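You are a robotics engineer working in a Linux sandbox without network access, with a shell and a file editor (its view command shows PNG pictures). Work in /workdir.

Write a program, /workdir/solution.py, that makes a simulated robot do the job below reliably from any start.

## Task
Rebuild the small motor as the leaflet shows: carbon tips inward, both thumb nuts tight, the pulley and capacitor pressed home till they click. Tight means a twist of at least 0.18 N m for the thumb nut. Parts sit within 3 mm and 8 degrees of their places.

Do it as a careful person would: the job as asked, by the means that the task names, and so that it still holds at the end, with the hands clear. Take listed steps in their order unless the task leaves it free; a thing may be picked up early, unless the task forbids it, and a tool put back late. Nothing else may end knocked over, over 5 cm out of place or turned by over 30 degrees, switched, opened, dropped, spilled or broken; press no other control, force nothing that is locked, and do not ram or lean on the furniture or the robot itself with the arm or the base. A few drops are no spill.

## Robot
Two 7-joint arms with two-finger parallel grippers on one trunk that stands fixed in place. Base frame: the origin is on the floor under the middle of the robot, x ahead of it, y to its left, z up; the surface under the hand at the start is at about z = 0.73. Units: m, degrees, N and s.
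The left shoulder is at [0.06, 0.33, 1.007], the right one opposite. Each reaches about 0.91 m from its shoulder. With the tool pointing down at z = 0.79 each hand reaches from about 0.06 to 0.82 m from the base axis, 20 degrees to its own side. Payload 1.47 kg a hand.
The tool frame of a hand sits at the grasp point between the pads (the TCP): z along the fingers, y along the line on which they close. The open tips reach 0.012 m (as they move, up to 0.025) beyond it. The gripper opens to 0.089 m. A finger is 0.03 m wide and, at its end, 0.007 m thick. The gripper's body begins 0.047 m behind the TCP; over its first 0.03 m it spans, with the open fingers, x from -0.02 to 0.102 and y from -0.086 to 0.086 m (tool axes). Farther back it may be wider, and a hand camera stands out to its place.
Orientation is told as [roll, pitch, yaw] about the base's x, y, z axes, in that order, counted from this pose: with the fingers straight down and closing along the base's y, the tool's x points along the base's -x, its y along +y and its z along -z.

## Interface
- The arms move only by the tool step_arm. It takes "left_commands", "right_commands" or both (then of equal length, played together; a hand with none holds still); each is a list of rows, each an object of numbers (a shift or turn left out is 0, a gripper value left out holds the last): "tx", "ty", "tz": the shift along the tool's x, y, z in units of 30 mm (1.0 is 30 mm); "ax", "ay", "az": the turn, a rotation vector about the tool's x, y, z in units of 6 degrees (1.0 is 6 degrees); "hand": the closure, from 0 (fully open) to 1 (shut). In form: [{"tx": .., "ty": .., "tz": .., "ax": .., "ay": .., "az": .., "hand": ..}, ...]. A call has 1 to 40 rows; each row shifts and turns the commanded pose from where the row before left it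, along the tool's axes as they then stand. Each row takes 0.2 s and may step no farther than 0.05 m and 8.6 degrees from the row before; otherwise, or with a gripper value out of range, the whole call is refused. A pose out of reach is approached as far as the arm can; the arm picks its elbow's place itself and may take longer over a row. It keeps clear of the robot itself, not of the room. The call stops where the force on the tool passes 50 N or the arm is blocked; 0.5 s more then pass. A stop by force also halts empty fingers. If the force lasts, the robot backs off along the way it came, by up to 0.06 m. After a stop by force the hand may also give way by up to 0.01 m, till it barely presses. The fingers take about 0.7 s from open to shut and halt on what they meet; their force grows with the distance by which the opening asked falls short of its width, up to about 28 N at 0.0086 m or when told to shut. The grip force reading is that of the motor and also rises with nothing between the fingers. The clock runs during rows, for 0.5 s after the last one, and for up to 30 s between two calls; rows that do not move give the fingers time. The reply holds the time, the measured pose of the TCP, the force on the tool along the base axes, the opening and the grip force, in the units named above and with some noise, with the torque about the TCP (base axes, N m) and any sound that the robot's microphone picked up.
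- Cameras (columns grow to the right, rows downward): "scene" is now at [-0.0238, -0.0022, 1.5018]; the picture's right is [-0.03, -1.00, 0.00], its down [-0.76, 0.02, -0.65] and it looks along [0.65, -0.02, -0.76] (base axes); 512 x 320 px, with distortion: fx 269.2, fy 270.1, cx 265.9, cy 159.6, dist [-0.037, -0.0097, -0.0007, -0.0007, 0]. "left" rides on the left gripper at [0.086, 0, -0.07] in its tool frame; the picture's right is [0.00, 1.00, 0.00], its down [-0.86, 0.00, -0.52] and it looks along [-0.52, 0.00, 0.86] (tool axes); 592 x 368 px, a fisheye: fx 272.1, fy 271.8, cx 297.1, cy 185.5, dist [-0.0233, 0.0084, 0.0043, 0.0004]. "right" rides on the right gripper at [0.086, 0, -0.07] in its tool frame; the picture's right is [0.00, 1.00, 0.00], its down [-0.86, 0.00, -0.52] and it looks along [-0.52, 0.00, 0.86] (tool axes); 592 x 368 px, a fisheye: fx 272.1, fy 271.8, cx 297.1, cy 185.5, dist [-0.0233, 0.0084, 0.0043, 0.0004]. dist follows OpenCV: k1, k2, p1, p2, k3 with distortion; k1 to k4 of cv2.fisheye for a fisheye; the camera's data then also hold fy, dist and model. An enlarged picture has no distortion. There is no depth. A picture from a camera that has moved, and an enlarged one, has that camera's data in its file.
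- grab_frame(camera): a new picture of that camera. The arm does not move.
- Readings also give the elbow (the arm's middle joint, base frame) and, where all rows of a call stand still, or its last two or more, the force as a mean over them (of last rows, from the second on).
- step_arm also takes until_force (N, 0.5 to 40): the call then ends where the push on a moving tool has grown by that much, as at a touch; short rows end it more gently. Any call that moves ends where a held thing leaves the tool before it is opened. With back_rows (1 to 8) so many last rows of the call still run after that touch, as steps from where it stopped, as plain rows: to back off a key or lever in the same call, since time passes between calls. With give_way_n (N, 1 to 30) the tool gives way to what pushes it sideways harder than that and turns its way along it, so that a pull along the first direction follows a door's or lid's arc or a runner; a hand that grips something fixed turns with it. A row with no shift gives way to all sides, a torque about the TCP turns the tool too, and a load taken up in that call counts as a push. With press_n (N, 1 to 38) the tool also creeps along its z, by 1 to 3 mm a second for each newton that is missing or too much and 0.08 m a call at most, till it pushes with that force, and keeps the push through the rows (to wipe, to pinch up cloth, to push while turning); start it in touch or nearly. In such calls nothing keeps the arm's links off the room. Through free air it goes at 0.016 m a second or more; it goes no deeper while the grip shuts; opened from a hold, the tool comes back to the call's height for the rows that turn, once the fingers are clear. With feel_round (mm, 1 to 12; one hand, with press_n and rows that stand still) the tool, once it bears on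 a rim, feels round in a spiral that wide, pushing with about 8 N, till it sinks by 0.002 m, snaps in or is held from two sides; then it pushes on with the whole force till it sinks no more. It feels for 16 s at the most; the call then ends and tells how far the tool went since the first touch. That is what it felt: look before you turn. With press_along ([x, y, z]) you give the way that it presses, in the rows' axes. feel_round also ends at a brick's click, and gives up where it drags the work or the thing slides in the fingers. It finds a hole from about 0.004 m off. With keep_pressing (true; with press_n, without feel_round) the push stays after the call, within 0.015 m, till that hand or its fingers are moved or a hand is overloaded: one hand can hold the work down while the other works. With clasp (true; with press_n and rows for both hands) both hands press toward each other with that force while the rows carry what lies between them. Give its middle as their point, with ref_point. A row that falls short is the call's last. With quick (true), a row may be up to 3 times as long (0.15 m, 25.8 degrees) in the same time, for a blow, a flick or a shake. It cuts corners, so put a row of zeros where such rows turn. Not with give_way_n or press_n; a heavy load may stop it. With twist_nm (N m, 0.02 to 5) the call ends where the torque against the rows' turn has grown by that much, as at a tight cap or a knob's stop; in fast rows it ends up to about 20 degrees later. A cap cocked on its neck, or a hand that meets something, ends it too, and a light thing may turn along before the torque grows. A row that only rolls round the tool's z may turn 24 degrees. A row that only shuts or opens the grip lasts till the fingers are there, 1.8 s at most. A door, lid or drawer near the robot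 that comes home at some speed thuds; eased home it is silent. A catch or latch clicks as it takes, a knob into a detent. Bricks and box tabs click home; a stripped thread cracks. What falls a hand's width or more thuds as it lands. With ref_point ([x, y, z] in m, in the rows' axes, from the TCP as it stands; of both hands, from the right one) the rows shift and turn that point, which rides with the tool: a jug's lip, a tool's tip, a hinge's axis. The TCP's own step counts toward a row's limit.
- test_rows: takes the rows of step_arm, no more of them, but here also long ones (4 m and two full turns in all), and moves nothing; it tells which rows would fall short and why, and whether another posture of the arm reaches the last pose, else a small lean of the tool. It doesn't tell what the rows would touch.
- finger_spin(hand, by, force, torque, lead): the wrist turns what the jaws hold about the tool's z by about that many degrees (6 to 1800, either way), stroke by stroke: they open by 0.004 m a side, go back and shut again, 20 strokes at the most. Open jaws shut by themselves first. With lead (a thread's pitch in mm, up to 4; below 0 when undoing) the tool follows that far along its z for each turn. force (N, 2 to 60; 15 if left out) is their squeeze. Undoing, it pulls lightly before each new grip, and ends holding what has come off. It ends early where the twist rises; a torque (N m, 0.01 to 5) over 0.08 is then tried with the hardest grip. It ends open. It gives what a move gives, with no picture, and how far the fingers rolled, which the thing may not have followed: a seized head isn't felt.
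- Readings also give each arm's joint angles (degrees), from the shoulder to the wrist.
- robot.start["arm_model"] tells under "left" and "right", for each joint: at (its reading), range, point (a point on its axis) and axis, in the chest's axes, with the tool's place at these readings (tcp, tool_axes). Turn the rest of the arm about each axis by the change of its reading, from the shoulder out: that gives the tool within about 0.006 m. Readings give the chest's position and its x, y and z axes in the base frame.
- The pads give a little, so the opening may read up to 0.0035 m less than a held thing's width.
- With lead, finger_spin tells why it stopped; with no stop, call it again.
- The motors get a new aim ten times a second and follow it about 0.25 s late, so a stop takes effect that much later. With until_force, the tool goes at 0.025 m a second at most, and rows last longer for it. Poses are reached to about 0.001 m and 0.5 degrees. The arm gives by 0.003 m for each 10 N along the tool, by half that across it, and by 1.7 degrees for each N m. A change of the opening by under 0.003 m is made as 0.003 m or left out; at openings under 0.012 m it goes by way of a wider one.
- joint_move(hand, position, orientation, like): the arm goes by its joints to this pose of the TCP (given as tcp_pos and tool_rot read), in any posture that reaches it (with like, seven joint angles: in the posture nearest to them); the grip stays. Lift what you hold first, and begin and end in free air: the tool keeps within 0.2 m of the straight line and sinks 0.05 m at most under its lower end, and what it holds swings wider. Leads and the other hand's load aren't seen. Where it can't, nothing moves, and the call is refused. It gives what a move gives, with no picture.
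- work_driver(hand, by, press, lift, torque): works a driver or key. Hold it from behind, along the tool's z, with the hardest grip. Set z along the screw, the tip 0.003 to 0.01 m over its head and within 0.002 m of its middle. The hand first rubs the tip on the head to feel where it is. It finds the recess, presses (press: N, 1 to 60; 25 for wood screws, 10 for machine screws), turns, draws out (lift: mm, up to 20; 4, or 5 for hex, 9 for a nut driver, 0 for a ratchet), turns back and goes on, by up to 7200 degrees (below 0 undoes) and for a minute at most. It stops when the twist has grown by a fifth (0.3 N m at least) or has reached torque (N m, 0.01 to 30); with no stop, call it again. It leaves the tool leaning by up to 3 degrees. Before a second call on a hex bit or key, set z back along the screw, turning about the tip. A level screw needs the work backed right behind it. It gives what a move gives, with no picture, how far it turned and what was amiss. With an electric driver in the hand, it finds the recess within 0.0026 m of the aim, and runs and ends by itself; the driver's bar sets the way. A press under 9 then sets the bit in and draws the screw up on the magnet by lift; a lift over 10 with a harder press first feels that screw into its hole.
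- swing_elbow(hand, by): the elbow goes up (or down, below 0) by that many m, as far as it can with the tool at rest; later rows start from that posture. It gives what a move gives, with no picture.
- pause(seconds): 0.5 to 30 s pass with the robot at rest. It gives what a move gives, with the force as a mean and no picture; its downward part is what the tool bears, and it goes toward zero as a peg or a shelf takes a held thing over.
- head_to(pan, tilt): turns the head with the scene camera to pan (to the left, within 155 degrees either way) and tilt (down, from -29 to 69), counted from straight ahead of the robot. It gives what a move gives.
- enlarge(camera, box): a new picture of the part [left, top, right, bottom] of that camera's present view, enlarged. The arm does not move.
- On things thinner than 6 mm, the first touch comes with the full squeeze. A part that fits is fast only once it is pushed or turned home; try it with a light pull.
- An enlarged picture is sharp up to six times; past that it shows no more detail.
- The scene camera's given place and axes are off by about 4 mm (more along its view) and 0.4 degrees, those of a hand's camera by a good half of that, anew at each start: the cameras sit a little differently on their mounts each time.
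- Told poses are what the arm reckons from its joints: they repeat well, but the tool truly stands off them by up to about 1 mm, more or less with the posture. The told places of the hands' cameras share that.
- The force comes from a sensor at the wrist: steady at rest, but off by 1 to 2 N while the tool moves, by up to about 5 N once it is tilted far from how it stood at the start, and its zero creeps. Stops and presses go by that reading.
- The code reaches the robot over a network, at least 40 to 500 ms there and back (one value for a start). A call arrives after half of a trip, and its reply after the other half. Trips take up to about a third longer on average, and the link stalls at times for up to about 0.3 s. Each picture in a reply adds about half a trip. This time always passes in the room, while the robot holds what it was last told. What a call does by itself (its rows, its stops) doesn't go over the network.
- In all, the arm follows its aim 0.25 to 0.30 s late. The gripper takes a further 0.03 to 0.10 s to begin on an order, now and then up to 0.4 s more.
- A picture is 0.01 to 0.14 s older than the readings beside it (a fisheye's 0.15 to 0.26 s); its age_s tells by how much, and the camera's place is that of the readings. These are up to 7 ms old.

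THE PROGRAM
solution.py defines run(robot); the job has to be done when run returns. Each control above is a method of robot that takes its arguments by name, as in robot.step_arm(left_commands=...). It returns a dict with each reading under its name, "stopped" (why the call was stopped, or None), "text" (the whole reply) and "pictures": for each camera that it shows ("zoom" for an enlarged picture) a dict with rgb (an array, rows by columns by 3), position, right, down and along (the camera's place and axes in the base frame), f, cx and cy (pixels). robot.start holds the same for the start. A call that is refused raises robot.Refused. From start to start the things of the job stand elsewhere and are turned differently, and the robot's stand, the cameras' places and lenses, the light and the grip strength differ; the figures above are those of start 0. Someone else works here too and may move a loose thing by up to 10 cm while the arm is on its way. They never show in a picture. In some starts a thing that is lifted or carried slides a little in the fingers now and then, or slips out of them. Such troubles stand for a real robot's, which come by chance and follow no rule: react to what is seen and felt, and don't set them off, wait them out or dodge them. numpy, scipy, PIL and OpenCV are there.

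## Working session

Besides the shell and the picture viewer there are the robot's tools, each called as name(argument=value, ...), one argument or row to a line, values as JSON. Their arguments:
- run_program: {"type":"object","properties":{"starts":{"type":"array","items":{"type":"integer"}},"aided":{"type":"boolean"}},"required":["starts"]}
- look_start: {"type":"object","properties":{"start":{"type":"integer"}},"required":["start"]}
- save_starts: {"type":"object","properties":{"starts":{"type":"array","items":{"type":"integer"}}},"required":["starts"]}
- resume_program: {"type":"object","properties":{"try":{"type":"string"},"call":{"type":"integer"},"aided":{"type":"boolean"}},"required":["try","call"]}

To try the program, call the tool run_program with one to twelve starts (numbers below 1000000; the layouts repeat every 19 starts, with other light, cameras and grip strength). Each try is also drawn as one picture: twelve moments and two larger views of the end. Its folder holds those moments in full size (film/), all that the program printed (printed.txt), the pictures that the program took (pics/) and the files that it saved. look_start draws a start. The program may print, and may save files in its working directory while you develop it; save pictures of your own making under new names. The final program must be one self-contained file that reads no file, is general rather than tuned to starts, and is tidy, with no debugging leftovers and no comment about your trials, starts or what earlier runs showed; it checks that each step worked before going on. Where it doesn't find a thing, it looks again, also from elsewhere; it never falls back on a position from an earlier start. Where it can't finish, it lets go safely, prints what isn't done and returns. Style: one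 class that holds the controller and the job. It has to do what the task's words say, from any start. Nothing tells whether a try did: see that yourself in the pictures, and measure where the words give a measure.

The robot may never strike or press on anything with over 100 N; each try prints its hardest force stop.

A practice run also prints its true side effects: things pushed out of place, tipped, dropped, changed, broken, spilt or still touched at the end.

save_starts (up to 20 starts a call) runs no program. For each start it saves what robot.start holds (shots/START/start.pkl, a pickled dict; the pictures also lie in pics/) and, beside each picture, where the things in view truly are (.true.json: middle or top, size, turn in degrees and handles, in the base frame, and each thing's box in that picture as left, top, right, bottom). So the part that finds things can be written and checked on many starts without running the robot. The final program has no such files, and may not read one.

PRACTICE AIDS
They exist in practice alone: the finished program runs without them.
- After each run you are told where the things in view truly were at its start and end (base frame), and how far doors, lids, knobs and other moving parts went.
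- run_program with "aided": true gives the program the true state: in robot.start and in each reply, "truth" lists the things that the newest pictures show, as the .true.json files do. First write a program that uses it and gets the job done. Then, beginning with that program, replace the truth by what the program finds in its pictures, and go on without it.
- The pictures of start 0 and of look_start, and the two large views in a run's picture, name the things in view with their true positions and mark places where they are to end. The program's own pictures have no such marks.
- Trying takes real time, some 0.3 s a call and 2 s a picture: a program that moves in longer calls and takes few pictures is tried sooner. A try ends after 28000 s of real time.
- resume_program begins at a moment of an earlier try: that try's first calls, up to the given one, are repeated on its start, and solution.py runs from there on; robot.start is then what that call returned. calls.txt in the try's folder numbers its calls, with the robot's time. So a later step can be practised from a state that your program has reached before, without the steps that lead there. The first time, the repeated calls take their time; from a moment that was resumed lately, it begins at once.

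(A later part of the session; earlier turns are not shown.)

```bash
cd /workdir; cat dev/f_plan.py
```

```text
# ---------------------------------------------------------------- the gripper and what it must clear

WIDEST = 88.9
CAMERA = pose((86, 0, -70), np.array([[0, -0.856, -0.517], [1, 0, 0], [0, -0.517, 0.856]]))
MARGINS = (1.5, 4, 9, 45)   # by how much the layers of a height map are widened


def fingertip(width):
    """How far the tips reach beyond the TCP at this opening."""
    return np.sqrt(55 ** 2 - (width / 2 - 9) ** 2) - 29.9


def gripper_boxes(width):
    """Boxes (x0, x1, y0, y1, z0, z1) round the fingers, their links, the body, the camera and the wrist."""
    y, tip = width / 2, fingertip(width)
    finger = [(-16, 16, y, y + 7, tip - 40, tip), (-10, 10, y, y + 13, tip - 40, tip - 8),
              (-14, 14, y + 2, y + 17.5, tip - 52, tip - 38), (-8, 8, y + 8, y + 33, tip - 68, tip - 48),
              (-9, 9, y + 24, min(y + 57, 93), -76, tip - 56), (-14, 14, min(14, y + 4), max(26, y + 17), -76, tip - 44)]
    body = [(-23, 29, -53, 53, -70, -46), (-30, 34, -53, 53, -95, -70), (-39, 39, -53, 53, -160, -95),
            (-58, -33, -18, 18, -122, -82), (74, 109, -15, 15, -101, -64), (30, 55, -7, 7, -128, -101), (55, 90, -7, 7, -118, -87),
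            (-52, 52, -52, 52, -280, -160)]
    return np.array(finger + [(x0, x1, -y1, -y0, z0, z1) for x0, x1, y0, y1, z0, z1 in finger] + body)


@functools.cache
def gripper_points(width):
    """Points on those faces of the gripper that can look downward: close-set on the fingers, wider apart on the rest."""
    boxes, fingers, rest = gripper_boxes(width), [], []
    for box in boxes:
        step, points = (4.5, fingers) if box[5] > -40 else (9, rest)
        axes = [np.linspace(a, b, int((b - a) / step + 0.99) + 1) for a, b in box.reshape(3, 2)]
        grid = np.array(list(itertools.product(*axes)))
        grid = grid[(grid[:, 2] == box[5]) | (grid[:, 0] == box[0]) | (grid[:, 0] == box[1])]
        points.append(grid[box_depth(boxes, grid) < 0.1])
    return np.vstack(fingers), np.vstack(rest)


def box_depth(boxes, points):
    """How deep each point lies in the boxes."""
    return np.minimum(points[:, None] - boxes[:, 0::2], boxes[:, 1::2] - points[:, None]).min(2).max(1)


def finger_planes(tool, width):
    boxes = gripper_boxes(width - 1.6)[:13]
    return planes_at(tool, np.array([prism_planes(rectangle(*box[:4]), *box[4:]) for box in boxes]))


def height_map(things, middle, half, floor=TABLE, margins=MARGINS, cell=1.0):
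    """The heights of the things, seen from above round the middle, in one layer for each margin."""
    size = int(2 * half / cell)
    origin = np.asarray(middle[:2]) - half
    heights = np.full((size, size), floor, np.float32)
    for thing in things:
        for planes, corners in zip(planes_at(thing.T, thing.shape.planes), thing.shape.corners):
            spread = (carry(thing.T, corners)[:, :2] - origin) / cell
            (i0, j0), (i1, j1) = (np.clip(bound, 0, size).astype(int) for bound in (spread.min(0), spread.max(0) + 1))
            xs, ys = origin[0] + cell * (np.arange(i0, i1) + 0.5), origin[1] + cell * (np.arange(j0, j1) + 0.5)
            rising = np.where(np.abs(planes[:, 2]) < 1e-4, 1e-4, planes[:, 2])
            bounds = (planes[:, 3] - xs[:, None, None] * planes[:, 0] - ys[:, None] * planes[:, 1]) / rising
            top, bottom = bounds[..., rising > 0].min(2), bounds[..., rising < 0].max(2)
            heights[i0:i1, j0:j1] = np.maximum(heights[i0:i1, j0:j1], np.where(top > bottom, top, floor))
    layers = []
    for margin in margins:
        offsets = cell * np.arange(-int(margin / cell), int(margin / cell) + 1)
        round_off = np.hypot(offsets[:, None], offsets) <= (margin if margin < 20 else np.inf)
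        layers.append(cv2.dilate(heights, round_off.astype(np.uint8)).ravel())
    return SimpleNamespace(origin=origin.astype(np.float32), size=size, cell=cell, layers=np.array(layers))


def height_at(ground, x, y, layers=0):
    i, j = (np.clip((u - start) / ground.cell, 0, ground.size - 1).astype(np.int32) for u, start in zip((x, y), ground.origin))
    return np.take(ground.layers[layers], i * ground.size + j, -1)


def sunk(ground, tools, points, layers=0):
    """How far the tool would have to rise, at each of these poses, for its points to clear the ground."""
    depths = []
    for some in np.array_split(np.asarray(tools, np.float32), len(tools) // 100 + 1):
        x, y, z = some[:, :3, :3].transpose(1, 0, 2) @ points.T.astype(np.float32) + some[:, :3, 3].T[..., None]
        depths.append((height_at(ground, x, y, layers) - z).max(-1))
    return np.concatenate(depths, -1)


# ---------------------------------------------------------------- the arm's reach

LONGEST = 645               # from the shoulder to the wrist joint
SHORTEST = 200              # the same, seen from above


def posture(shoulder, tools):
    """For tool poses: the wrist joint's place, its distance from the shoulder, and the roll of the last joint."""
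    along = tools[..., :3, 2]
    flange = tools[..., :3, 3] - 247 * along
    outward = unit((flange - shoulder) * (1, 1, 0))
    ahead = unit(np.cross(np.cross(outward, Z), along))
    wrist = flange - 76 * ahead
    roll = np.arctan2(np.sum(np.cross(tools[..., :3, 0], ahead) * along, -1), np.sum(ahead * tools[..., :3, 0], -1))
    return wrist, norm(wrist - shoulder), np.degrees(roll)


def tool_at(shoulder, position, along, roll):
    """The tool pose with this place, direction of the fingers and roll of the last joint."""
    outward = unit((position - 247 * along - shoulder) * (1, 1, 0))
    x = turn(along, -roll) @ unit(np.cross(np.cross(outward, Z), along))
    return pose(position, np.c_[x, np.cross(along, x), along])


def easy_joints(shoulder, tool):
    """Roughly the joint angles with which the arm takes this pose with its elbow up and nothing twisted."""
    wrist, stretch, roll = posture(shoulder, tool)
    corner = lambda a, b, c: np.degrees(np.arccos(np.clip((a * a + b * b - c * c) / (2 * a * b), -1, 1)))
    side, out = np.sign(shoulder[1]), wrist - shoulder
    upper, elbow = angle_between(out, Z) - corner(298, stretch, 351) - 10, 202 - corner(298, 351, stretch)
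    azimuth, lean = np.degrees([np.arctan2(out[1], out[0]), np.arctan2(tool[:2, 2] @ unit(out[:2]), -tool[2, 2])])
    return [float(angle) for angle in (-side * azimuth, upper, 0, elbow, 0, 180 - upper - elbow - lean, side * roll)]


def twisted(joints):
    """Whether the arm has drifted into a posture that shortens its reach or brings the elbow down."""
    return joints[1] > 80 or abs(joints[2]) > 75 or abs(joints[4]) > 100


def strain(shoulder, tools, rise=0.0):
    """How awkward these poses are for the arm, which must also get this much higher; infinite if out of reach."""
    wrist, stretch, roll = posture(shoulder, tools)
    stretch, out = np.maximum(stretch, norm(wrist + rise * Z - shoulder)), norm((wrist - shoulder)[..., :2])
    cost = np.maximum(stretch - 590, 0) / 25 + np.maximum(320 - out, 0) / 50 + 0.8 * (roll / 150) ** 2
    return np.where((stretch < LONGEST) & (out > SHORTEST) & (wrist[..., 0] > shoulder[0]) & (np.abs(roll) < 158), cost, np.inf)


def within_reach(shoulder, tool):
    """The tool pose, drawn in towards the shoulder or pushed out from it as far as need be."""
    inward = unit((shoulder - tool[:3, 3]) * (1, 1, 0))
    for _ in range(6):
        wrist, stretch, _ = posture(shoulder, tool)
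        tool = shifted(tool, inward * (max(stretch - LONGEST, 0) - max(SHORTEST - norm((wrist - shoulder)[:2]), 0)))
    return tool


def between(start, end, stride, swing=7.5):
    """Poses along the straight way from start to end, at most stride mm and swing degrees apart."""
    step = difference(end, start)
    count = int(max(norm(step[:3]) / stride, np.degrees(norm(step[3:])) / swing) + 0.999) or 1
    return [nudged(start, step * (k + 1) / count) for k in range(count)]


def rows_through(poses, opening):
    """The rows of step_arm that lead from the first pose through the others."""
    steps = [inverse(a) @ b for a, b in itertools.pairwise(poses)]
    numbers = [(*step[:3, 3] / 30, *rotvec(step[:3, :3]) / 6, np.clip(1 - opening / WIDEST, 0, 1)) for step in steps]
    return [dict(zip(("tx", "ty", "tz", "ax", "ay", "az", "hand"), map(float, row))) for row in numbers]


# ---------------------------------------------------------------- grasps

def grip(closing, width, low, high, cost=0.0):
    """Two opposite faces, width apart; low and high are corners of the flat or line midway between them."""
    axes = [np.linspace(a, b, int(abs(b - a) / 1.5) + 1) for a, b in zip(low, high)]
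    return SimpleNamespace(closing=np.array(closing, float), width=width, cost=cost, points=np.array(list(itertools.product(*axes))))


GRIPS = {
    "bearing": [grip(Y, 30, (0, 0, 0.5), (0, 0, 8.5))],
    "plate": [grip(X, 22, (0, s * 24, 0), (0, s * 45, 5)) for s in (1, -1)]
             + [grip(Y, 22, (s * 24, 0, 0), (s * 49, 0, 5), 1.5) for s in (1, -1)],
    "holder": [grip(X, 12, (0, -11.5, 0.5), (0, 11.5, 14.5)), grip(Y, 30.2, (-3.5, 3.1, 7), (3.5, 3.1, 12), 1.0),
               grip(Z, 16.5, (-5, -11, 8.25), (5, -5, 8.25), 1.0), grip(Z, 14.5, (-5.5, 0, 7.4), (5.5, 11.5, 7.4), 1.0)],
    "sleeve": [grip(Y, 14, (0, 0, 1), (0, 0, 29)), grip(Z, 30, (-5, -5, 15), (5, 5, 15), 1.0)],
    "stator": [grip(Y, 58, (-23, 0, 11), (23, 0, 35)), grip(Z, 24, (30, -8, 23), (46, 8, 23), 4.0)],
    "rotor": [grip(Y, 10, (0, 0, 94), (0, 0, 140)), grip(Y, 39, (0, 0, 51), (0, 0, 75))],
    "fan": [grip(Y, 54, (0, 0, 0), (0, 0, 10))],
    "bracket": [grip(Y, 44, (-12, 0, 0), (12, 0, 8))] + [grip(turn(Z, a) @ X, 39.8, (0, 0, 8), (0, 0, 13), 1.0) for a in range(0, 180, 30)],
    "washer": [grip(Y, 20, (0, 0, 0), (0, 0, 2))],
    "nut": [grip(Y, 25.6, (0, 0, 6), (0, 0, 15.5)), grip(Z, 16, (-5, -5, 8), (5, 5, 8), 1.0)],
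    "capacitor": [grip(Y, 24, (0, 0, 1), (0, 0, 38.5)), grip(Z, 42, (-7, -7, 21), (7, 7, 21), 1.0)],
    "pulley": [grip(Y, 30, (0, 0, 5.5), (0, 0, 20)), grip(Z, 20, (-6, -6, 10), (6, 6, 10), 1.0)],
}
# After how many degrees about its axis a part is as good as before, and the height of those that are alike both ways up.
PERIODS = {"plate": 180, "holder": 360, "stator": 180, "bracket": 180}
REVERSIBLE = {"bearing": 9, "sleeve": 30, "stator": 46, "washer": 2}
REGRASP = 5.0               # the cost of setting a part down to take it anew


def twins(kind, T, step=15):
    """All poses in which the part is the same as at T; of a round one, the first has its y level."""
    if kind not in PERIODS and norm(T[:2, 2]) > 0.05:
        level = unit(np.cross(Z, T[:3, 2]))
        T = pose(T[:3, 3], np.c_[np.cross(level, T[:3, 2]), level, T[:3, 2]])
    ways = [T] + ([T @ pose(REVERSIBLE[kind] * Z, turn(Y, 180))] if kind in REVERSIBLE else [])
    return np.array([way @ pose(R=turn(Z, a)) for way in ways for a in range(0, 360, PERIODS.get(kind, step))])


@functools.cache
def grasps(kind):
    """All sound ways to hold the part: the tool's pose in the part's frame, the opening, and a cost."""
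    found, skin = [], thinned(SHAPES[kind].skin, 600)
    for faces in GRIPS[kind]:
        tip, boxes = fingertip(faces.width), gripper_boxes(faces.width + 1.2)[[0, 2, 6, 8, 12]]
        middle, extent = faces.points.mean(0), norm(np.ptp(faces.points, axis=0))
        endwise, keyed = abs(faces.closing[2]) > 0.5, kind in PERIODS
        leans = (0,) if endwise and not keyed else range(-90, 91, 15) if kind in REVERSIBLE else range(-180, 180, 15)
        for side, lean in itertools.product((1, -1) if keyed or endwise else (1,), leans):
            along = turn(faces.closing, lean) @ (X if endwise else -Z)
            R = np.c_[np.cross(side * faces.closing, along), side * faces.closing, along]
            flat = (faces.points - middle) @ R
            offsets = (0, -10, 10) if lean % 90 == 0 or keyed else (0, -6, 6, -9.5, 9.5, -13, 13)
            for offset, bite in itertools.product(offsets, (1.3, 2.4, 3.5, 4.5, 6, 7.5, 10, 14, 20, 28)):
                x, behind = flat[:, 0] + offset, flat[:, 2].min() + bite - flat[:, 2]
                inward = np.minimum(15.5 - np.abs(x), np.minimum(behind - 1, 38 - behind))
                held = inward > 0
                if inward.max() < (0.2 if kind == "washer" else 2.4) or bite > np.ptp(flat[:, 2]) + 5:
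                    continue
                span = norm(np.ptp(flat[held], axis=0))
                T = pose(middle + R @ (-offset, 0, flat[:, 2].min() + bite - tip), R)
                if span < min(0.3 * extent, 6) * (extent > 3) or box_depth(boxes, carry(inverse(T), skin)).max() > 0:
                    continue
                weak = 3 * max(0, 1 - inward.max() / 6) + 2 * max(0, 2.4 - inward.max()) + 2.5 * max(0, 1 - span / min(extent, 22))
                cost = faces.cost + weak + 0.03 * abs(offset)
                found.append(SimpleNamespace(T=T, width=faces.width, cost=cost, pivot=faces.points[held].mean(0)))
    return found


def rate_poses(tools, width, slack, ground, own, drop=0.0):
    """Costs of tool poses for taking or leaving a part, and how far above its place the part must be let go."""
    lean, roll = np.degrees(np.arcsin(np.clip(tools[:, 2, :2], -1, 1))).T
    cost = 0.7 * (lean / 45) ** 2 + 0.6 * np.maximum(-lean / 45, 0) + (roll / 20) ** 2
    cost[(tools[:, 2, 2] > -0.2) | (np.abs(roll) > 42)] = np.inf
    lift, live = np.zeros(len(tools)), np.isfinite(cost)
    tips = np.array([(x, y * width / 2, fingertip(width)) for x in (-16, 16) for y in (-1, 1)], np.float32)
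    live[live] = sunk(ground, tools[live], tips) < drop - 0.6
    (opened, rest), (closed, links) = gripper_points(round(width + 2 * slack)), gripper_points(round(width))
    live[live] = sunk(own, tools[live], np.vstack([opened, rest[rest[:, 2] > -80]])) < 0
    depths = np.maximum(sunk(ground, tools[live], np.vstack([opened, closed]), [0, 1, 2]),
                        sunk(ground, tools[live], np.unique(np.vstack([rest, links]), axis=0), [1, 1, 2]))
    lift[live] = np.maximum(depths[0] + 0.6, 0)
    tight = np.clip(depths[1:] - lift[live], 0, 3) / 3
    cost[live] += np.where(lift[live] <= drop, 0.3 * lift[live] + 1.6 * tight[0] + 0.5 * tight[1], np.inf)
    return np.where(live, cost, np.inf), lift


def rate_grasps(kind, T, holds, things, shoulders, slacks, drop, rise, misses):
    """For each hand and each way to hold the part, the best tool pose with the part at T among the things.

    The open pads pass the part by the first of the slacks that will do; poses like the misses cost more."""
    shape, alike = SHAPES[kind], twins(kind, T)
    middle = carry(T, shape.middle)
    ground = height_map(things, middle, 330)
    own = height_map([SimpleNamespace(shape=shape, T=T)], middle, shape.radius + 8, 0.0, (1.5,))
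    tools = alike @ np.array([hold.T for hold in holds])[:, None]
    widths = np.array([hold.width for hold in holds])[:, None]
    strains = {}
    for name, shoulder in shoulders.items():
        x, y, z = np.moveaxis(posture(shoulder, tools)[0], -1, 0)
        strains[name] = np.where(height_at(ground, x, y, 3) < z - 60, strain(shoulder, tools, rise), np.inf)
    near = np.isfinite(np.min(list(strains.values()), 0))
    costs, (lifts, openings) = np.full(near.shape, np.inf), np.zeros((2, *near.shape))
    for width, (rank, slack) in itertools.product(np.unique(widths), enumerate(slacks)):
        chosen = near & (widths == width) & np.isinf(costs)
        costs[chosen], lifts[chosen] = rate_poses(tools[chosen], width, slack, ground, own, drop)
        costs[chosen] += 0.7 * rank
        openings[chosen] = min(width + 2 * slack, WIDEST)
    for miss in misses:
        costs += 2.0 * (np.abs(tools[..., :3, 1] @ miss[:3, 1]) > 0.9) * (tools[..., :3, 2] @ miss[:3, 2] > 0.95)
    totals = {name: costs + strains[name] for name in shoulders}
    return [SimpleNamespace(cost=total[i, k], tool=tools[i, k], part=alike[k], lift=lifts[i, k], hold=holds[i], hand=name,
                            opening=openings[i, k], final=False)
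            for name, total in totals.items() for i, k in enumerate(total.argmin(1))]


def best_pair(takes, leaves):
    """The cost, taking and leaving of the best pair with the same hand and hold."""
    return min(((a.cost + b.cost + a.hold.cost, a, b) for a, b in zip(takes, leaves)), key=lambda pair: pair[0])


def detours(stops, leaves):
    """For each hand and hold, the best leaving at one of the stops, with all that is then still to do in its cost."""
    costs = np.array([[option.cost for option in stop] for stop in stops])
    holding, onward = np.array([leave.hold.cost for leave in leaves]), np.array([leave.cost for leave in leaves])
    for _ in range(3):
        totals = costs + (costs + holding + onward).min(1)[:, None] + REGRASP
        onward = np.minimum(onward, totals.min(0))
    return [SimpleNamespace(**{**vars(stops[k][i]), "cost": totals[k, i]}) for i, k in enumerate(totals.argmin(0))]


def spins_true(hold):
    """Whether a nut in this hold turns about the tool's axis, with the fingertips clear of the bearing beside it."""
    return hold.T[2, 2] < -0.99 and norm(hold.T[:2, 3] + 20 * hold.T[:2, 2]) < 3 and hold.T[2, 3] - fingertip(hold.width) > 8.5
```

```bash
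cd /workdir; cat dev/z_dev.py; cat dev/mk.py; cat dev/lg.sh; cat dev/ed.py; cat dev/x_wash.py; cat dev/d_parts.py
```

```text
# ======== dev only
import pickle, time, traceback, sys, base64, zlib
_LOG = open("log.txt", "w")
_N = [0, 0.0, 0]; _TF = open("truth.pkl", "wb")
def L(*a):
    _LOG.write("[%d %.0f] " % (_N[0], _N[1]) + " ".join(str(np.round(x, 2)) if isinstance(x, (np.ndarray, float, np.floating)) else str(x) for x in a) + "\n"); _LOG.flush()
np.set_printoptions(suppress=True, linewidth=200)
def _pd(T):
    return "%s z%s yaw%.1f" % (np.round(T[:3, 3], 1), np.round(T[:3, 2], 3), np.degrees(np.arctan2(T[1, 0], T[0, 0])))
def _slim(o):
    if isinstance(o, SimpleNamespace):
        if hasattr(o, "planes"): return ("SHAPE", [k for k, v in SHAPES.items() if v is o][0])
        return SimpleNamespace(**{k: (v.astype(np.uint8) if k == "rgb" else {} if k == "cache" else _slim(v)) for k, v in vars(o).items()})
    if isinstance(o, dict): return {k: _slim(v) for k, v in o.items()}
    if isinstance(o, list): return [_slim(v) for v in o]
    return o
def _fat(o):
    if isinstance(o, tuple) and len(o) == 2 and isinstance(o[0], str) and o[0] == "SHAPE": return SHAPES[o[1]]
    if isinstance(o, SimpleNamespace): return SimpleNamespace(**{k: v.astype(np.float32) if k == "rgb" else _fat(v) for k, v in vars(o).items()})
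    if isinstance(o, dict): return {k: _fat(v) for k, v in o.items()}
    if isinstance(o, list): return [_fat(v) for v in o]
    return o
def _state(b): return _slim({k: v for k, v in vars(b).items() if k != "robot"})
_call = MotorBuilder.call
def call(self, control, **a):
    try: r = _call(self, control, **a)
    except _RuntimeError: _N[0] += 1; raise
    _N[0] += 1; _N[1] = r.get("t", _N[1])
    if r.get("truth"): _TR[0] = r["truth"]; pickle.dump((_N[0], r["truth"]), _TF); _TF.flush()
    if control == "enlarge": return r
    h = a.get("hand") or ("left" if "left_commands" in a else "right" if "right_commands" in a else None)
    arm = self.arms.get(h); extra = {k: v for k, v in a.items() if "commands" not in k and k != "hand"}
    snd = [l for l in r["text"].split("\n") if not l.startswith(("left_", "right_", "t:", "chest", "head", "truth")) and "joints allow" not in l]
    if control == "finger_spin": snd.append(str(r.get("fingers rolled")))
    if arm is None: L(control, extra, snd)
    else: L(" ", control[:6], h[0], len(a.get(h + "_commands", [])), extra or "", np.round(arm.tool[:3, 3], 1), "F", np.round(arm.force, 1), "M", arm.torque, "w%.1f" % arm.width, np.round(arm.joints).astype(int) if twisted(arm.joints) else "", *[l.replace("the force on the tool changed by as much as was asked; the commanded pose now lies on the row's line, as far along as the tool got", "FORCE") for l in snd if l.strip()])
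    return r
MotorBuilder.call = call
_drive = MotorBuilder.drive
def drive(self, arm, poses, **o):
    r = _drive(self, arm, poses, **o); d = difference(arm.tool, poses[-1])
    if norm(d[:3]) > 0.9 or norm(d[3:]) > 0.006: L("     off", np.round(d[:3], 1), np.round(np.degrees(d[3:]), 1))
    return r
MotorBuilder.drive = drive
_zoom = MotorBuilder.zoom
def zoom(self, camera, box, mount):
    v = _zoom(self, camera, box, mount); v.n = _N[0]
    st = _state(self); st.pop("head", None)
    pickle.dump((_slim(v), st, sys._getframe(2).f_code.co_name, camera), open("v%03d.pkl" % v.n, "wb")); L("  view", camera, np.round(box), sys._getframe(2).f_code.co_name)
    return v
MotorBuilder.zoom = zoom
_sharp = sharp_fit
def sharp_fit(shape, T, view, *a, **k):
    f = _sharp(shape, T, view, *a, **k); who = sys._getframe(1).f_code.co_name
    if who not in ("locate", "<listcomp>", "<lambda>", "follow_up", "calibrate_hand", "calibrate_head"):
        d = difference(f.T, T); L("    fit", who, [k for k, v in SHAPES.items() if v is shape][0], "sup%.2f sc%.2f" % (f.support, f.score), _pd(f.T), "d", np.round(d[:3], 1), np.round(np.degrees(d[3:]), 1))
    return f
def _wrap(name, after):
    f = getattr(MotorBuilder, name)
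    def g(self, *a, **k):
        t0 = time.process_time(); r = f(self, *a, **k); after(self, r, time.process_time() - t0, *a); return r
    setattr(MotorBuilder, name, g)
def _gd(o):
    t = o.tool; return "yaw%.0f lean%.0f roll%.0f c%.1f l%.1f" % (np.degrees(np.arctan2(t[1, 1], t[0, 1])) - 90, np.degrees(np.arcsin(t[2, 0])), np.degrees(np.arcsin(t[2, 1])), o.cost, o.lift)
def _md(m): return "%s %s" % (np.round(m[:3, 3], 2), np.round(rotvec(m[:3, :3]), 2))
_wrap("plan", lambda s, r, t, part, *a: r[2] is None or L("    plan", part.kind, "%.1f" % r[0], r[1].hand, "w", r[1].hold.width, np.round(r[1].hold.T[:3, 3]), _gd(r[1]), "|", _gd(r[2]), "" if getattr(r[2], "final", 0) else "STAGE"))
_wrap("note", lambda s, r, t, part, *a: L("    note", part.kind, "sc%.2f" % part.score, np.round(middle_of(part), 1), "z%s" % np.round(part.T[:3, 2], 2), _tr(part)))
_wrap("calibrate_hand", lambda s, r, t, arm: L("MOUNT", arm.name, _md(arm.mount), "base", _pd(s.base.T)))
_wrap("calibrate_head", lambda s, r, t, v: L("MOUNT head", _md(s.head_mount), *[k + " " + _pd(f.T) for k, f in s.fixtures.items()]))
_wrap("find_parts", lambda s, r, t, *a: L("PARTS %.0fs" % t, *["%s %.2f %s up%.1f;" % (p.kind, p.score, np.round(middle_of(p)).astype(int), p.T[2, 2]) for p in s.loose if p.kind in a[1]]))
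_TR = [[]]
_NM = {'ball bearing':'bearing','brush plate':'plate','brush holder':'holder','spacer sleeve':'sleeve','small stator':'stator','wound rotor':'rotor','cooling fan':'fan','bearing bracket':'bracket','thumb nut':'nut'}
def _tr(part):
    c = [t for t in _TR[0] if _NM.get(t["name"], t["name"]) == part.kind and "centre" in t]
    if not c: return ""
    t = min(c, key=lambda t: norm(1000 * np.array(t["centre"]) - middle_of(part)))
    return "ERR%s tilt %.1f/%s" % (np.round(middle_of(part) - 1000 * np.array(t["centre"]), 1), angle_between(part.T[:3, 2], Z), t.get("tilt"))
def _sight(s, r, t, arm):
    p = arm.load; c = pose(p.shape.middle); d = difference(p.grip @ c, p.taken @ c); L("    sight", p.kind, np.round(d[:3], 1), np.round(np.degrees(d[3:]), 1), _tr(p))
_wrap("sight", _sight)
def _glimpse(s, arm):
    px = raw_pixel(s.lenses["scene"], s.head.T, middle_of(arm.load)); c = np.clip(px - (48, 26), 0, (416, 260)); s.zoom("scene", (*c, *(c + (96, 60))), s.head_mount)
_wrap("sight", lambda s, r, t, arm: GLIMPSE and _glimpse(s, arm))
GLIMPSE = True
_held = fit_held
def fit_held(*a):
    f = _held(*a); L("    held sup%.2f sc%.2f" % (f.support, f.score)); return f
_wrap("lower", lambda s, r, t, arm, seat, place, end, free: L("    SHORT %.1f gate %.1f end %.1f dF" % (r, place.gates[0], end), np.round(arm.force - free, 1)))
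_wrap("free_spots", lambda s, r, t, *a: L("    spots", *[np.round(p) for p in r]))
_sits = sits_at
def sits_at(shape, T, view):
    r = _sits(shape, T, view); L("    SITS", r, len(view), _tr(SimpleNamespace(kind=[k for k, v in SHAPES.items() if v is shape][0], T=T, shape=shape))); return r
_locate = locate
def locate(*a):
    f = _locate(*a); f and (f.score < 0.9) and L("    locate sc%.2f sup%.2f" % (f.score, f.support)); return f
_follow = follow_up
def follow_up(*a):
    f = _follow(*a); (f.score < 0.9) and L("    follow sc%.2f sup%.2f" % (f.score, f.support)); return f
def _guard(name):
    f = getattr(MotorBuilder, name)
    def g(self, *a):
        k = len(self.built)
        if name != "prepare":
            L("==== STEP", k, KINDS[k], "call", _N[0], name if name != "fit" else "")
            self._recover = name == "recover"
            pickle.dump((_N[0], _state(self)), open("state%02d%s.pkl" % (k, "_%d" % _N[0] if self.setbacks else ""), "wb"))
            if k >= UNTIL: raise KeyboardInterrupt
        try: return f(self, *a)
        except RuntimeError: raise
        except Exception: L("!!!! ERROR", traceback.format_exc()); print(traceback.format_exc()[-500:]); raise
    setattr(MotorBuilder, name, g)
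for _name in ("fit", "recover", "prepare"): _guard(_name)
_RuntimeError = RuntimeError
class RuntimeError(_RuntimeError):
    def __init__(self, m): super().__init__(m); L("!!!! SETBACK", m); print("[%d] %s" % (_N[0], m))
def run(robot):
    b = MotorBuilder(robot)
    try:
        if STATES:
            here = np.r_[b.arms["left"].tool[:3, 3], b.arms["right"].tool[:3, 3]]
            sts = [pickle.loads(zlib.decompress(base64.b64decode(s))) for s in STATES]
            n, st = min(sts, key=lambda s: norm(here - np.r_[s[1]["arms"]["left"].tool[:3, 3], s[1]["arms"]["right"].tool[:3, 3]]))
            vars(b).update(_fat(st)); b.read(robot.start); _N[0] = n; b.prepared = True
            if st.get("_recover"): b.recover()
        if "experiment" in globals(): experiment(b)
        else: b.run()
    except KeyboardInterrupt: pass
    except Exception: L(traceback.format_exc()); print(traceback.format_exc()[-600:])
    pickle.dump((_N[0], _state(b)), open("state_end.pkl", "wb"))
    print("built", len(b.built), "t", _N[1], "calls", _N[0], "cpu %.0f" % time.process_time())
# usage: mk.py final | mk.py dev UNTIL [state.pkl ...] [exp.py]
import sys,zlib,base64
D='/workdir/dev/'
head='"""Rebuilds the small motor as its leaflet shows. Lengths are in mm and angles in degrees, unless said otherwise."""\n'
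s=head+'\n\n'.join(open(D+f+'.py').read() for f in 'a_geom b_shapes c_vision d_parts e_find f_plan g_job'.split())
if sys.argv[1]=='dev':
    s+=open(D+'z_dev.py').read()+'UNTIL=%s\nSTATES=%r\n'%(sys.argv[2],[base64.b64encode(zlib.compress(open(f,'rb').read())).decode() for f in sys.argv[3:] if f.endswith('.pkl')])
    for f in sys.argv[3:]:
        if f.endswith('.py'): s+=open(f).read()
compile(s,'s','exec'); open('/workdir/solution.py','w').write(s); print(len(s.split('\n')),'lines')
#!/bin/bash
# lg.sh RUN [from-step [to-step]] : compact log without plain moves
awk -v a=${2:-0} -v b=${3:-99} '/==== STEP/{k=$5} (k=="" && a==0)||(k!="" && k>=a && k<=b)' /workdir/runs/$1/log.txt | grep -av "fit fit_base\|fit sits_at\|joint_ \|  view \|   off \|^  File\|^    \(self\|return\|~\|else\|raise\)\|^  *[~^]" | awk '!/step_a [lr] [0-9]+  \[/ || /stopped|reach|sound|heard/' | awk '/ plan /{p=$0;next} /==== STEP/{p=""} /until_force/&&p{print p;p=""} {print}' | sed 's/  */ /g; s/M \[[^]]*\]//; s/\[ /[/g' | cut -c1-${W:-210}
def sub(f,a,b,n=1):
    s=open('/workdir/dev/'+f).read(); assert s.count(a)>=1,(f,a); assert n==0 or s.count(a)==n,(f,a,s.count(a)); open('/workdir/dev/'+f,'w').write(s.replace(a,b))
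def redo(f,start,end,new):
    s=open('/workdir/dev/'+f).read(); i=s.index(start); j=s.index(end,i+1) if end else len(s); open('/workdir/dev/'+f,'w').write(s[:i]+new+s[j:])

def experiment(b):
    b.prepare()
    if abs(b.base.T[1, 3] - 150) < 20 and b.base.T[0, 3] < 580 or abs(b.base.T[1, 3] - 100) < 20 and b.base.T[0, 3] > 630:
        return b.run()
    part = min((p for p in b.loose if p.kind == "washer"), key=lambda p: -p.score); place = LEAFLET[12]
    take, leave = b.hover(part, place); b.pick(part, take, leave); arm = b.arms[take.hand]
    b.free_hands()
    tw = lambda: [(t["centre"], t["tilt"]) for t in _TR[0] if t["name"] == "washer" and norm(1000 * np.array(t["centre"][:2]) - part.T[:2, 3]) < 40]
    variants = [(0, 3, 19.3), (0, 12, 19.3), (0, 28, 19.3), (0, 28, 18.3), (0, 35, 10), (4, 12, 19.3), (0, 0, 16.5), (0, 3, 19.8), (0, 20, 18.8)]
    if b.base.T[0, 3] > 580: variants = variants[::-1]
    for lean, press, ask in variants:
        c = middle_of(part); R = tool_frame(np.degrees(np.arctan2(*(c - arm.shoulder)[1::-1])) + 180, 0)
        arm.opening = 28
        b.travel(arm, pose((*c[:2], TABLE + 62), R))
        view = b.seeing(b.close_up(arm, part, 14), part); fit = follow_up(part.shape, part.T, view, 14); b.note(part, fit, view, True)
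        c = middle_of(part); R = R @ turn(Y, lean)
        goal = pose((*c[:2], TABLE) - R[:, 2] * 25, R)
        b.settle_at(arm, shifted(goal, 8 * Z))
        b.drive(arm, between(arm.aim, shifted(goal, -4 * Z), 1.2), until_force=3)
        if press > 3: b.drive(arm, [shifted(arm.aim, -0.3 * press * Z)] * 2)
        elif press: b.drive(arm, [shifted(arm.aim, -1.0 * Z)] * 2)
        L("VARIANT", lean, press, ask, "z", arm.tool[2, 3], arm.force)
        arm.opening = ask; r = b.drive(arm, [arm.aim] * 5)
        L("RESULT w", arm.width, "z", arm.tool[2, 3], arm.force, "grasp", r[arm.name + "_grasp_force"])
        down = arm.tool
        r = b.drive(arm, between(arm.aim, shifted(down, 15 * Z), 2) + [shifted(down, 15 * Z)] * 2)
        b.close_up(arm, part, 30); L("RESULT lifted", arm.width, r[arm.name + "_grasp_force"], tw())
        b.drive(arm, between(arm.aim, shifted(down, 2 * Z), 3)); b.grip(arm, 30)
# ---------------------------------------------------------------- the things of the job
# Each part has its origin in the middle of its underside and z up, as it sits in the motor.
# The base and the boards have theirs in the middle of the upper face, x to the right and y to the back.

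STUDS = ((-40, 0), (40, 0))
STUD_TOP = 124.6
TABLE = 730.0
CLIP = (56, -42)


def base_features():
    f = solid(quartered([(74.45, 52), (67, 59.5)]), -12, 0) + contour(rectangle(-65.05, -14.95, -53.9, -31.75), 0)
    f += patch(circle_points(8, (-55, -43), 6), 0, "paper") + patch(circle_points(8, (-25, -43), 6), 0, "paper")
    for z, s in itertools.product((0, -11.7), (1, -1)):
        f += line((-62, s * 59.5, z), (62, s * 59.5, z)) + line((s * 74.45, -47, z), (s * 74.45, 47, z))
    for k, (a, b) in enumerate(((1, 1), (-1, 1), (-1, -1), (1, -1))):
        f += rim(12.3, 0, (a * 62.15, b * 47.2), 90 * k, 90 * k + 90)
    f += cylinder(15.4, 0, 6, None, CLIP) + rim(12.75, 6, CLIP) + cylinder(20.7, 0, 4, None) + rim(15.45, 4)
    for stud, post in zip(STUDS, ((0, 41), (0, -41))):
        f += cylinder(7.95, 0, 15.8, None, stud) + cylinder(4.9, 0, 15.8, None, post)
        f += solid(circle_points(3, stud, 8), 16, STUD_TOP - 0.5) + rim(3, 107, stud) + rim(1.9, STUD_TOP, stud)
        f += flanks(3, 16, 60, stud) + flanks(3, 60, 107, stud) + flanks(3, 107, STUD_TOP - 1, stud)
    return f


def board_features(side):
    """A board with its pegs and rails; side is 1 for the left one and -1 for the right one."""
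    f = solid(rectangle(-130, 130, -140, 140), -9, 0, "wood") + contour(rectangle(-55, 55, -134, -118), 0)
    for s, a in itertools.product((1, -1), (-1, 0)):
        f += line((130 * a, 140 * s, 0), (130 * a + 130, 140 * s, 0)) + line((130 * s, 140 * a, 0), (130 * s, 140 * a + 140, 0))
    pegs = [(90 * side, 45, 2.5, 10), (90 * side, -10, 2.5, 10), (90 * side, -75, 7, 3), (90 * side, -75, 4.5, 12)]
    rails = [(-89, -55), (-41, -55)]
    if side < 0:
        pegs += [(-20, 87, 23, 38), (80, 87, 7, 4), (80, 87, 4.5, 11)]
        pegs += [(x, -50, r, h) for x in (-20, 30) for r, h in ((5.5, 8), (2.5, 16))]
        rails = [(16, 7), (68, 7)]
    for x, y, r, h in pegs:
        f += solid(circle_points(r, (x, y), 8), 0, h)
    for x, y in rails:
        f += solid(rectangle(x - 3, x + 3, y - 20, y + 20), 0, 8)
    return f


def leaflet_features():
    """A leaning card on its stand, with x to the back, y up and z along its width."""
    f = solid([(0, 0), (126, 270), (200, 0)], -210, 210, "paper")
    for a, b in itertools.pairwise((-210, -70, 70, 210)):
        f += line((0, 1, a), (0, 1, b)) + line((125, 269, a), (125, 269, b))
    for z, a in itertools.product((-210, 210), (0, 0.5)):
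        f += line((125 * a, 269 * a, z), (125 * (a + 0.5), 269 * (a + 0.5), z))
    return f


def bearing_features():
    f = cylinder(14.97, 0.1, 8.9, "steel", lid="none", bevel=0.1)
    for z, normal in ((0.1, -1), (8.9, 1)):
        f += rim(12.44, z) + rim(7.73, z) + rim(5.17, z) + patch(circle_points(10.1), z, "red", normal)
    return f


def plate_features():
    cross = quartered([(50, 11), (22, 11), (11, 22), (11, 46.05)])
    f = contour(cross, 0.1) + contour(cross, 4.9) + rim(12.45, 4.9) + rim(12.45, 0.1)
    for s, stud in zip((1, -1), STUDS):
        f += solid(rectangle(s * 12, s * 50, -11, 11), 0, 5, "brown") + solid(rectangle(-11, 11, s * 12, s * 46.05), 0, 5, "brown")
        f += solid([(s * 22, 11), (s * 11, 22), (s * 9, 9)], 0, 5) + solid([(s * 22, -11), (s * 11, -22), (s * 9, -9)], 0, 5)
        f += solid(rectangle(-9.3, 9.3, s * 15.2, s * 45.42), 5, 8.86, "brown") + rim(3.4, 4.9, stud) + rim(3.4, 0.1, stud)
        f += contour(rectangle(-9.39, 9.39, s * 15.24, s * 45.42), 8.86) + contour(rectangle(-7.4, 7.4, s * 16.9, s * 43.65), 8.86)
    return f


def holder_features():
    """The carbon tip points along +y."""
    f = block(rectangle(-5.92, 5.92, -11.8, 11.8), 0.2, 14.65, "brass") + block(rectangle(-3.54, 3.54, 12.2, 18.56), 6.68, 12.3, "black")
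    return f + solid(rectangle(-5.05, 5.05, -10.75, -5.05), 15, 16.8, "black") + contour(rectangle(-5.05, 5.05, -10.75, -5.05), 16.8)


def sleeve_features():
    return cylinder(6.98, 0.05, 29.95, "black", bevel=0.16) + rim(4.46, 0.05) + rim(4.46, 29.95)


def stator_features():
    core = quartered([(47.85, 8.92), (23.85, 28.93)])
    f = solid(core, 11, 35) + contour(core, 11.13) + contour(core, 34.87) + uprights(core, 11, 35)
    for z, normal in ((11.05, -1), (34.95, 1)):
        f += rim(20.15, z) + sum((rim(3.5, z, stud) + patch(circle_points(6.5, stud, 8), z, "iron", normal) for stud in STUDS), [])
    for s, (z0, z1, end) in itertools.product((1, -1), ((0, 11, -0.1), (35, 46, 46.1))):
        f += contour(rectangle(-3.2, 3.2, s * 21.2, s * 28.93), end)
        for k in (1, -1):
            f += solid([(0, s * 22), (0, s * 28.93), (k * 12, s * 26.5), (k * 19, s * 20.15), (k * 14, s * 15.5)], z0, z1, "copper")
    return f


def rotor_features():
    f = cylinder(5, 0.3, 8.2, None) + cylinder(7, 8.2, 19, None) + cylinder(10, 19, 35, "copper")
    f += solid(circle_points(14), 40, 50.5, "copper") + cylinder(19.5, 50.5, 75, "iron") + solid(circle_points(15), 75, 85, "copper")
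    f += solid(circle_points(6.9, n=8), 85, 89) + rim(6.9, 89) + rim(17.25, 78) + solid(circle_points(4.95, n=8), 89, 139.5, "steel")
    return f + flanks(4.95, 89, 116) + flanks(4.95, 116, 139.5) + rim(4.95, 139.5) + rim(3.45, 141)


def fan_features():
    f = cylinder(27.1, 0.2, 1.4, "cream") + cylinder(9.05, 1.4, 10.6, "cream") + rim(5.25, 10.6) + rim(5.25, 0.2)
    for a in range(0, 360, 30):
        R = turn(Z, a)
        f += solid(rectangle(9, 26.8, -0.5, 0.5) @ R[:2, :2].T, 1.4, 10.3)
        f += sum((line(R @ (10, y, 10), R @ (26, y, 10)) for y in (-0.75, 0.75)), [])
    return f


def bracket_features():
    flange = quartered([(50.85, 8.9), (12, 21.87)])
    f = solid(flange, 0, 8, "grey") + contour(flange, 0.1) + contour(flange, 7.9) + cylinder(19.85, 7.9, 13.1, "grey") + rim(16.33, 13.1)
    return f + sum((rim(3.5, z, stud) for stud in STUDS for z in (0.1, 7.9)), []) + rim(11.5, 0.1)


def washer_features():
    return cylinder(9.8, 0.05, 1.95, "steel") + rim(3.45, 0.05) + rim(3.45, 1.95)


def nut_features():
    return cylinder(7.4, 0.3, 6.25, "brass") + cylinder(12.63, 6.25, 15.9, "brass") + rim(3.45, 16) + rim(3.45, 0.2)


def capacitor_features():
    f = solid(circle_points(12.47), 0.5, 18.95, "blue") + solid(circle_points(12.47), 18.95, 31.15, "paper")
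    f += solid(circle_points(12.47), 31.15, 41, "blue", "grey") + flanks(12.47, 1, 40.6)
    return f + sum((rim(r, z) for r, z in ((11.75, 0), (12.47, 1), (12.47, 18.95), (12.47, 31.15), (12.47, 40.6), (10.5, 42))), [])


def pulley_features():
    return cylinder(9, 0.2, 5.8, "black") + cylinder(14.87, 5.8, 19.7, "black", bevel=0.05) + rim(6, 0)


# How a part can lie at rest, and after how many degrees about the upright it looks the same again.
UPRIGHT, OVERTURNED, LYING = np.eye(3), turn(X, 180), turn(Y, 90)
ROUND = 0

SHAPES = {
    "base": build(base_features(), 6),
    "left board": build(board_features(1), 20),
    "right board": build(board_features(-1), 20),
    "leaflet": build(leaflet_features(), 25),
    "bearing": build(bearing_features(), mark="red", rests=[(UPRIGHT, ROUND)]),
    "plate": build(plate_features(), mark="brown", rests=[(UPRIGHT, 180), (OVERTURNED, 180)]),
    "holder": build(holder_features(), 2, mark="brass",
                    rests=[(UPRIGHT, 360), (LYING, 360), (LYING.T, 360), (turn(X, 173), 360), (turn(X, 90), 360)]),
    "sleeve": build(sleeve_features(), mark="black", rests=[(UPRIGHT, ROUND), (LYING, 180)]),
    "stator": build(stator_features(), 4, mark="copper", rests=[(UPRIGHT, 180), (turn(X, 90), 180)]),
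    "rotor": build(rotor_features(), 4, mark="copper", rests=[(UPRIGHT, ROUND), (LYING, 360)]),
    "fan": build(fan_features(), mark="cream", rests=[(UPRIGHT, 30), (OVERTURNED, 30)]),
    "bracket": build(bracket_features(), mark="grey", rests=[(UPRIGHT, 180), (OVERTURNED, 180)]),
    "washer": build(washer_features(), 2, mark="steel", rests=[(UPRIGHT, ROUND)]),
    "nut": build(nut_features(), mark="brass", rests=[(UPRIGHT, ROUND), (OVERTURNED, ROUND), (LYING, 360)]),
    "capacitor": build(capacitor_features(), mark="blue", rests=[(UPRIGHT, ROUND), (OVERTURNED, ROUND), (LYING, 360)]),
    "pulley": build(pulley_features(), mark="black", rests=[(UPRIGHT, ROUND), (OVERTURNED, ROUND), (LYING, 360)]),
}
```

```bash
cd /workdir; for d in runs/01[4-9]_* runs/02*; do [ -f $d/log.txt ] && { echo "== $d $(grep -ac '==== STEP' $d/log.txt) last: $(tail -1 $d/log.txt | cut -c1-20)"; awk '/==== STEP/{k=$5" "$6} /SETBACK|left the tool|leaves the|thud/{print "   step " k ": " $0}' $d/log.txt | sed 's/  */ /g; s/\[ */[/g' | awk '{ if (length($0)>150) print substr($0,1,40) " ... " substr($0,length($0)-100); else print }' | head -12; }; done 2>/dev/null | cut -c1-170
```

```text
== runs/014_start19 0 last: [112 358]   view rig
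 step : [90 301] !!!! SETBACK no way shows to take the washer
== runs/014_start20 0 last: [109 322]   view rig
 step : [65 211] !!!! SETBACK the washer is not where it was
 step : [87 270] !!!! SETBACK no way shows to take the washer
== runs/014_start21 0 last: [107 341]   view rig
== runs/014_start22 0 last: [105 308]   view rig
 step : [32 119] !!!! SETBACK no way shows to take the holder
 step : [56 183] !!!! SETBACK the sleeve is not where it was
 step : [79 243] !!!! SETBACK no way shows to take the washer
== runs/014_start26 0 last: [110 347] !!!! SETBA
 step : [77 252] !!!! SETBACK no way shows to take the nut
 step : [109 339] !!!! SETBACK no way shows to take the rotor
 step : [110 347] !!!! SETBACK the right hand does not get where it should
== runs/014_start28 0 last: [104 334]   view rig
== runs/014_start30 0 last: [109 342]   view rig
 step : [77 250] !!!! SETBACK the washer is not where it was
 step : [87 281] !!!! SETBACK no way shows to take the washer
== runs/014_start37 0 last: [107 341]   view rig
 step : [80 271] !!!! SETBACK no way shows to take the capacitor
 step : [89 297] !!!! SETBACK no way shows to take the nut
== runs/015_start0 2 last: 
 step 1 plate: [63 167] !!!! SETBACK the plate does not go home
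== runs/016_start0 5 last: 
 step 5 sleeve: [124 310] !!!! SETBACK the right hand does not get where it should
== runs/017_start0 0 last: [92 209] J (330, 580
 step : [54 138] !!!! SETBACK the left hand does not get where it should
 step : [56 140] !!!! SETBACK the left hand does not get where it should
== runs/018_start0 10 last: 
 step 14 bearing: [339 761] !!!! SETBACK the bearing has been moved
== runs/019_start0 6 last: [451 1291]     fit p
 step 14 bearing: [339 760] !!!! SETBACK the bearing has been moved
== runs/020_start1 29 last: [481 1442]      off 
 step 1 plate: [71 207] !!!! SETBACK the plate does not lie as it did
 step 1 plate: [82 253] !!!! SETBACK the plate does not lie as it did
 step 3 holder: [139 403] step_a l 30 [5 ... opped in row 10 (left hand): the held thing left the tool; the commanded pose is now the measured one
 step 3 holder: [139 403] !!!! SETBACK the left hand does not get where it should
 step 12 washer: [315 813] !!!! SETBACK no way shows to take the washer
 step 15 nut: [385 944] step_a r 16 [605 ... pped in row 11 (right hand): the held thing left the tool; the commanded pose is now the measured one
 step 15 nut: [385 944] !!!! SETBACK the right hand does not get where it should
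== runs/020_start18 13 last: [149 344]   joint_ l
 step 0 bearing: [93 196] !!!! SETBACK the bearing does not go home
 step 1 plate: [133 298] !!!! SETBACK the left hand does not get where it should
 step 1 plate: [134 300] !!!! SETBACK the left hand does not get where it should
 step 1 plate: [135 302] !!!! SETBACK the left hand does not get where it should
 step 1 plate: [136 306] !!!! SETBACK the left hand does not get where it should
 step 1 plate: [137 308] !!!! SETBACK the left hand does not get where it should
 step 1 plate: [138 310] !!!! SETBACK the left hand does not get where it should
 step 1 plate: [139 313] !!!! SETBACK the left hand does not get where it should
 step 1 plate: [140 315] !!!! SETBACK the left hand does not get where it should
 step 1 plate: [141 317] !!!! SETBACK the left hand does not get where it should
 step 1 plate: [142 320] !!!! SETBACK the left hand does not get where it should
 step 1 plate: [143 322] !!!! SETBACK the left hand does not get where it should
== runs/020_start2 42 last: [502 1349]   step_a 
 step 1 plate: [62 191] !!!! SETBACK the plate does not lie as it did
 step 3 holder: [103 300] !!!! SETBACK no holder is to be seen
 step 3 holder: [114 346] !!!! SETBACK the holder is not where it was
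 step 3 holder: [152 482] !!!! SETBACK the left hand does not get where it should
 step 3 holder: [153 485] !!!! SETBACK the left hand does not get where it should
 step 7 rotor: [274 813] step_a r 19 [66 ... opped in row 4 (right hand): the held thing left the tool; the commanded pose is now the measured one
 step 7 rotor: [274 813] !!!! SETBACK the right hand does not get where it should
 step 12 washer: [419 1132] !!!! SETBACK no way shows to take the washer
 step 12 washer: [429 1154] !!!! SETBACK no way shows to take the washer
 step 12 washer: [438 1181] !!!! SETBACK no way shows to take the washer
 step 12 washer: [447 1202] !!!! SETBACK no way shows to take the washer
 step 12 washer: [456 1228] !!!! SETBACK no way shows to take the washer
== runs/020_start9 48 last: [533 1124]      off 
 step 0 bearing: [95 198] !!!! SETBACK the bearing does not go home
 step 9 sleeve: [307 682] !!!! SETBACK the sleeve does not lie as it did
 step 10 fan: [342 763] !!!! SETBACK the right hand does not get where it should
 step 12 washer: [390 870] !!!! SETBACK no way shows to take the washer
 step 12 washer: [399 884] !!!! SETBACK no way shows to take the washer
 step 12 washer: [408 899] !!!! SETBACK no way shows to take the washer
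 step 12 washer: [417 914] !!!! SETBACK no way shows to take the washer
 step 12 washer: [426 930] !!!! SETBACK no way shows to take the washer
 step 13 washer: [451 980] !!!! SETBACK no way shows to take the washer
 step 13 washer: [460 998] !!!! SETBACK no way shows to take the washer
 step 13 washer: [469 1013] !!!! SETBACK no way shows to take the washer
 step 13 washer: [478 1028] !!!! SETBACK no way shows to take the washer
== runs/021_start40 33 last: [667 1932]      off 
 step 0 bearing: [46 147] !!!! SETBACK the bearing has slid too far in the fingers
 step 3 holder: [122 315] !!!! SETBACK the holder is not where it was
 step 3 holder: [131 344] !!!! SETBACK the holder is not where it was
 step 3 holder: [140 372] !!!! SETBACK the holder is not where it was
 step 3 holder: [165 479] !!!! SETBACK the holder is not where it was
 step 3 holder: [175 507] !!!! SETBACK the holder is not where it was
 step 3 holder: [208 631] !!!! SETBACK no holder is to be seen
 step 4 sleeve: [295 823] !!!! SETBACK joint_move was refused: it found no way there; nothing moved
 step 15 nut: [557 1399] !!!! SETBACK the nut does not lie as it did
== runs/021_start41 40 last: [536 1579]   joint_ 
 step 2 holder: [87 301] !!!! SETBACK the holder does not lie as it did
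 step 4 sleeve: [157 520] step_a r 14 [5 ... opped in row 9 (right hand): the held thing left the tool; the commanded pose is now the measured one
 step 4 sleeve: [157 520] !!!! SETBACK t ... opped in row 9 (right hand): the held thing left the tool; the commanded pose is now the measured one
 step 6 stator: [213 675] !!!! SETBACK the base is not where it was
 step 10 fan: [327 995] step_a r 13 [593 ... pped in row 11 (right hand): the held thing left the tool; the commanded pose is now the measured one
 step 10 fan: [327 995] !!!! SETBACK the ... pped in row 11 (right hand): the held thing left the tool; the commanded pose is now the measured one
 step 13 washer: [403 1200] !!!! SETBACK the washer has slid too far in the fingers
 step 13 washer: [420 1250] !!!! SETBACK the fingers did not close on the washer
 step 13 washer: [433 1285] !!!! SETBACK the fingers did not close on the washer
 step 13 washer: [446 1321] !!!! SETBACK the fingers did not close on the washer
 step 13 washer: [458 1357] !!!! SETBACK the fingers did not close on the washer
 step 13 washer: [475 1404] !!!! SETBACK the fingers did not close on the washer
== runs/021_start45 23 last: [529 1530]   joint_ 
 step 18 pulley: [479 1402] !!!! SETBACK the pulley does not lie as it did
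 step 18 pulley: [496 1452] !!!! SETBACK joint_move was refused: it found no way there; nothing moved
== runs/021_start56 23 last: [514 1567]      off 
 step 6 stator: [160 422] !!!! SETBACK the base is not where it was
 step 16 nut: [415 1140] !!!! SETBACK the nut does not lie as it did
== runs/022_start57 0 last: [147 321]   step_a r
 step : [96 242] step_a r 16 [578. -494. ... opped in row 9 (right hand): the held thing left the tool; the commanded pose is now the measured one
 step : [120 281] step_a r 15 [579.3 -49 ... opped in row 6 (right hand): the held thing left the tool; the commanded pose is now the measured one
== runs/022_start59 11 last: [220 538] ==== STEP 
 step 3 holder: [98 256] !!!! SETBACK the holder is not where it was
== runs/022_start61 0 last: [153 317]   step_a r
 step : [105 248] step_a r 16 [591.8 -53 ... opped in row 9 (right hand): the held thing left the tool; the commanded pose is now the measured one
== runs/022_start64 9 last: [241 552] ==== STEP 
 step 7 rotor: [220 518] !!!! SETBACK joint_move was refused: it found no way there; nothing moved
```

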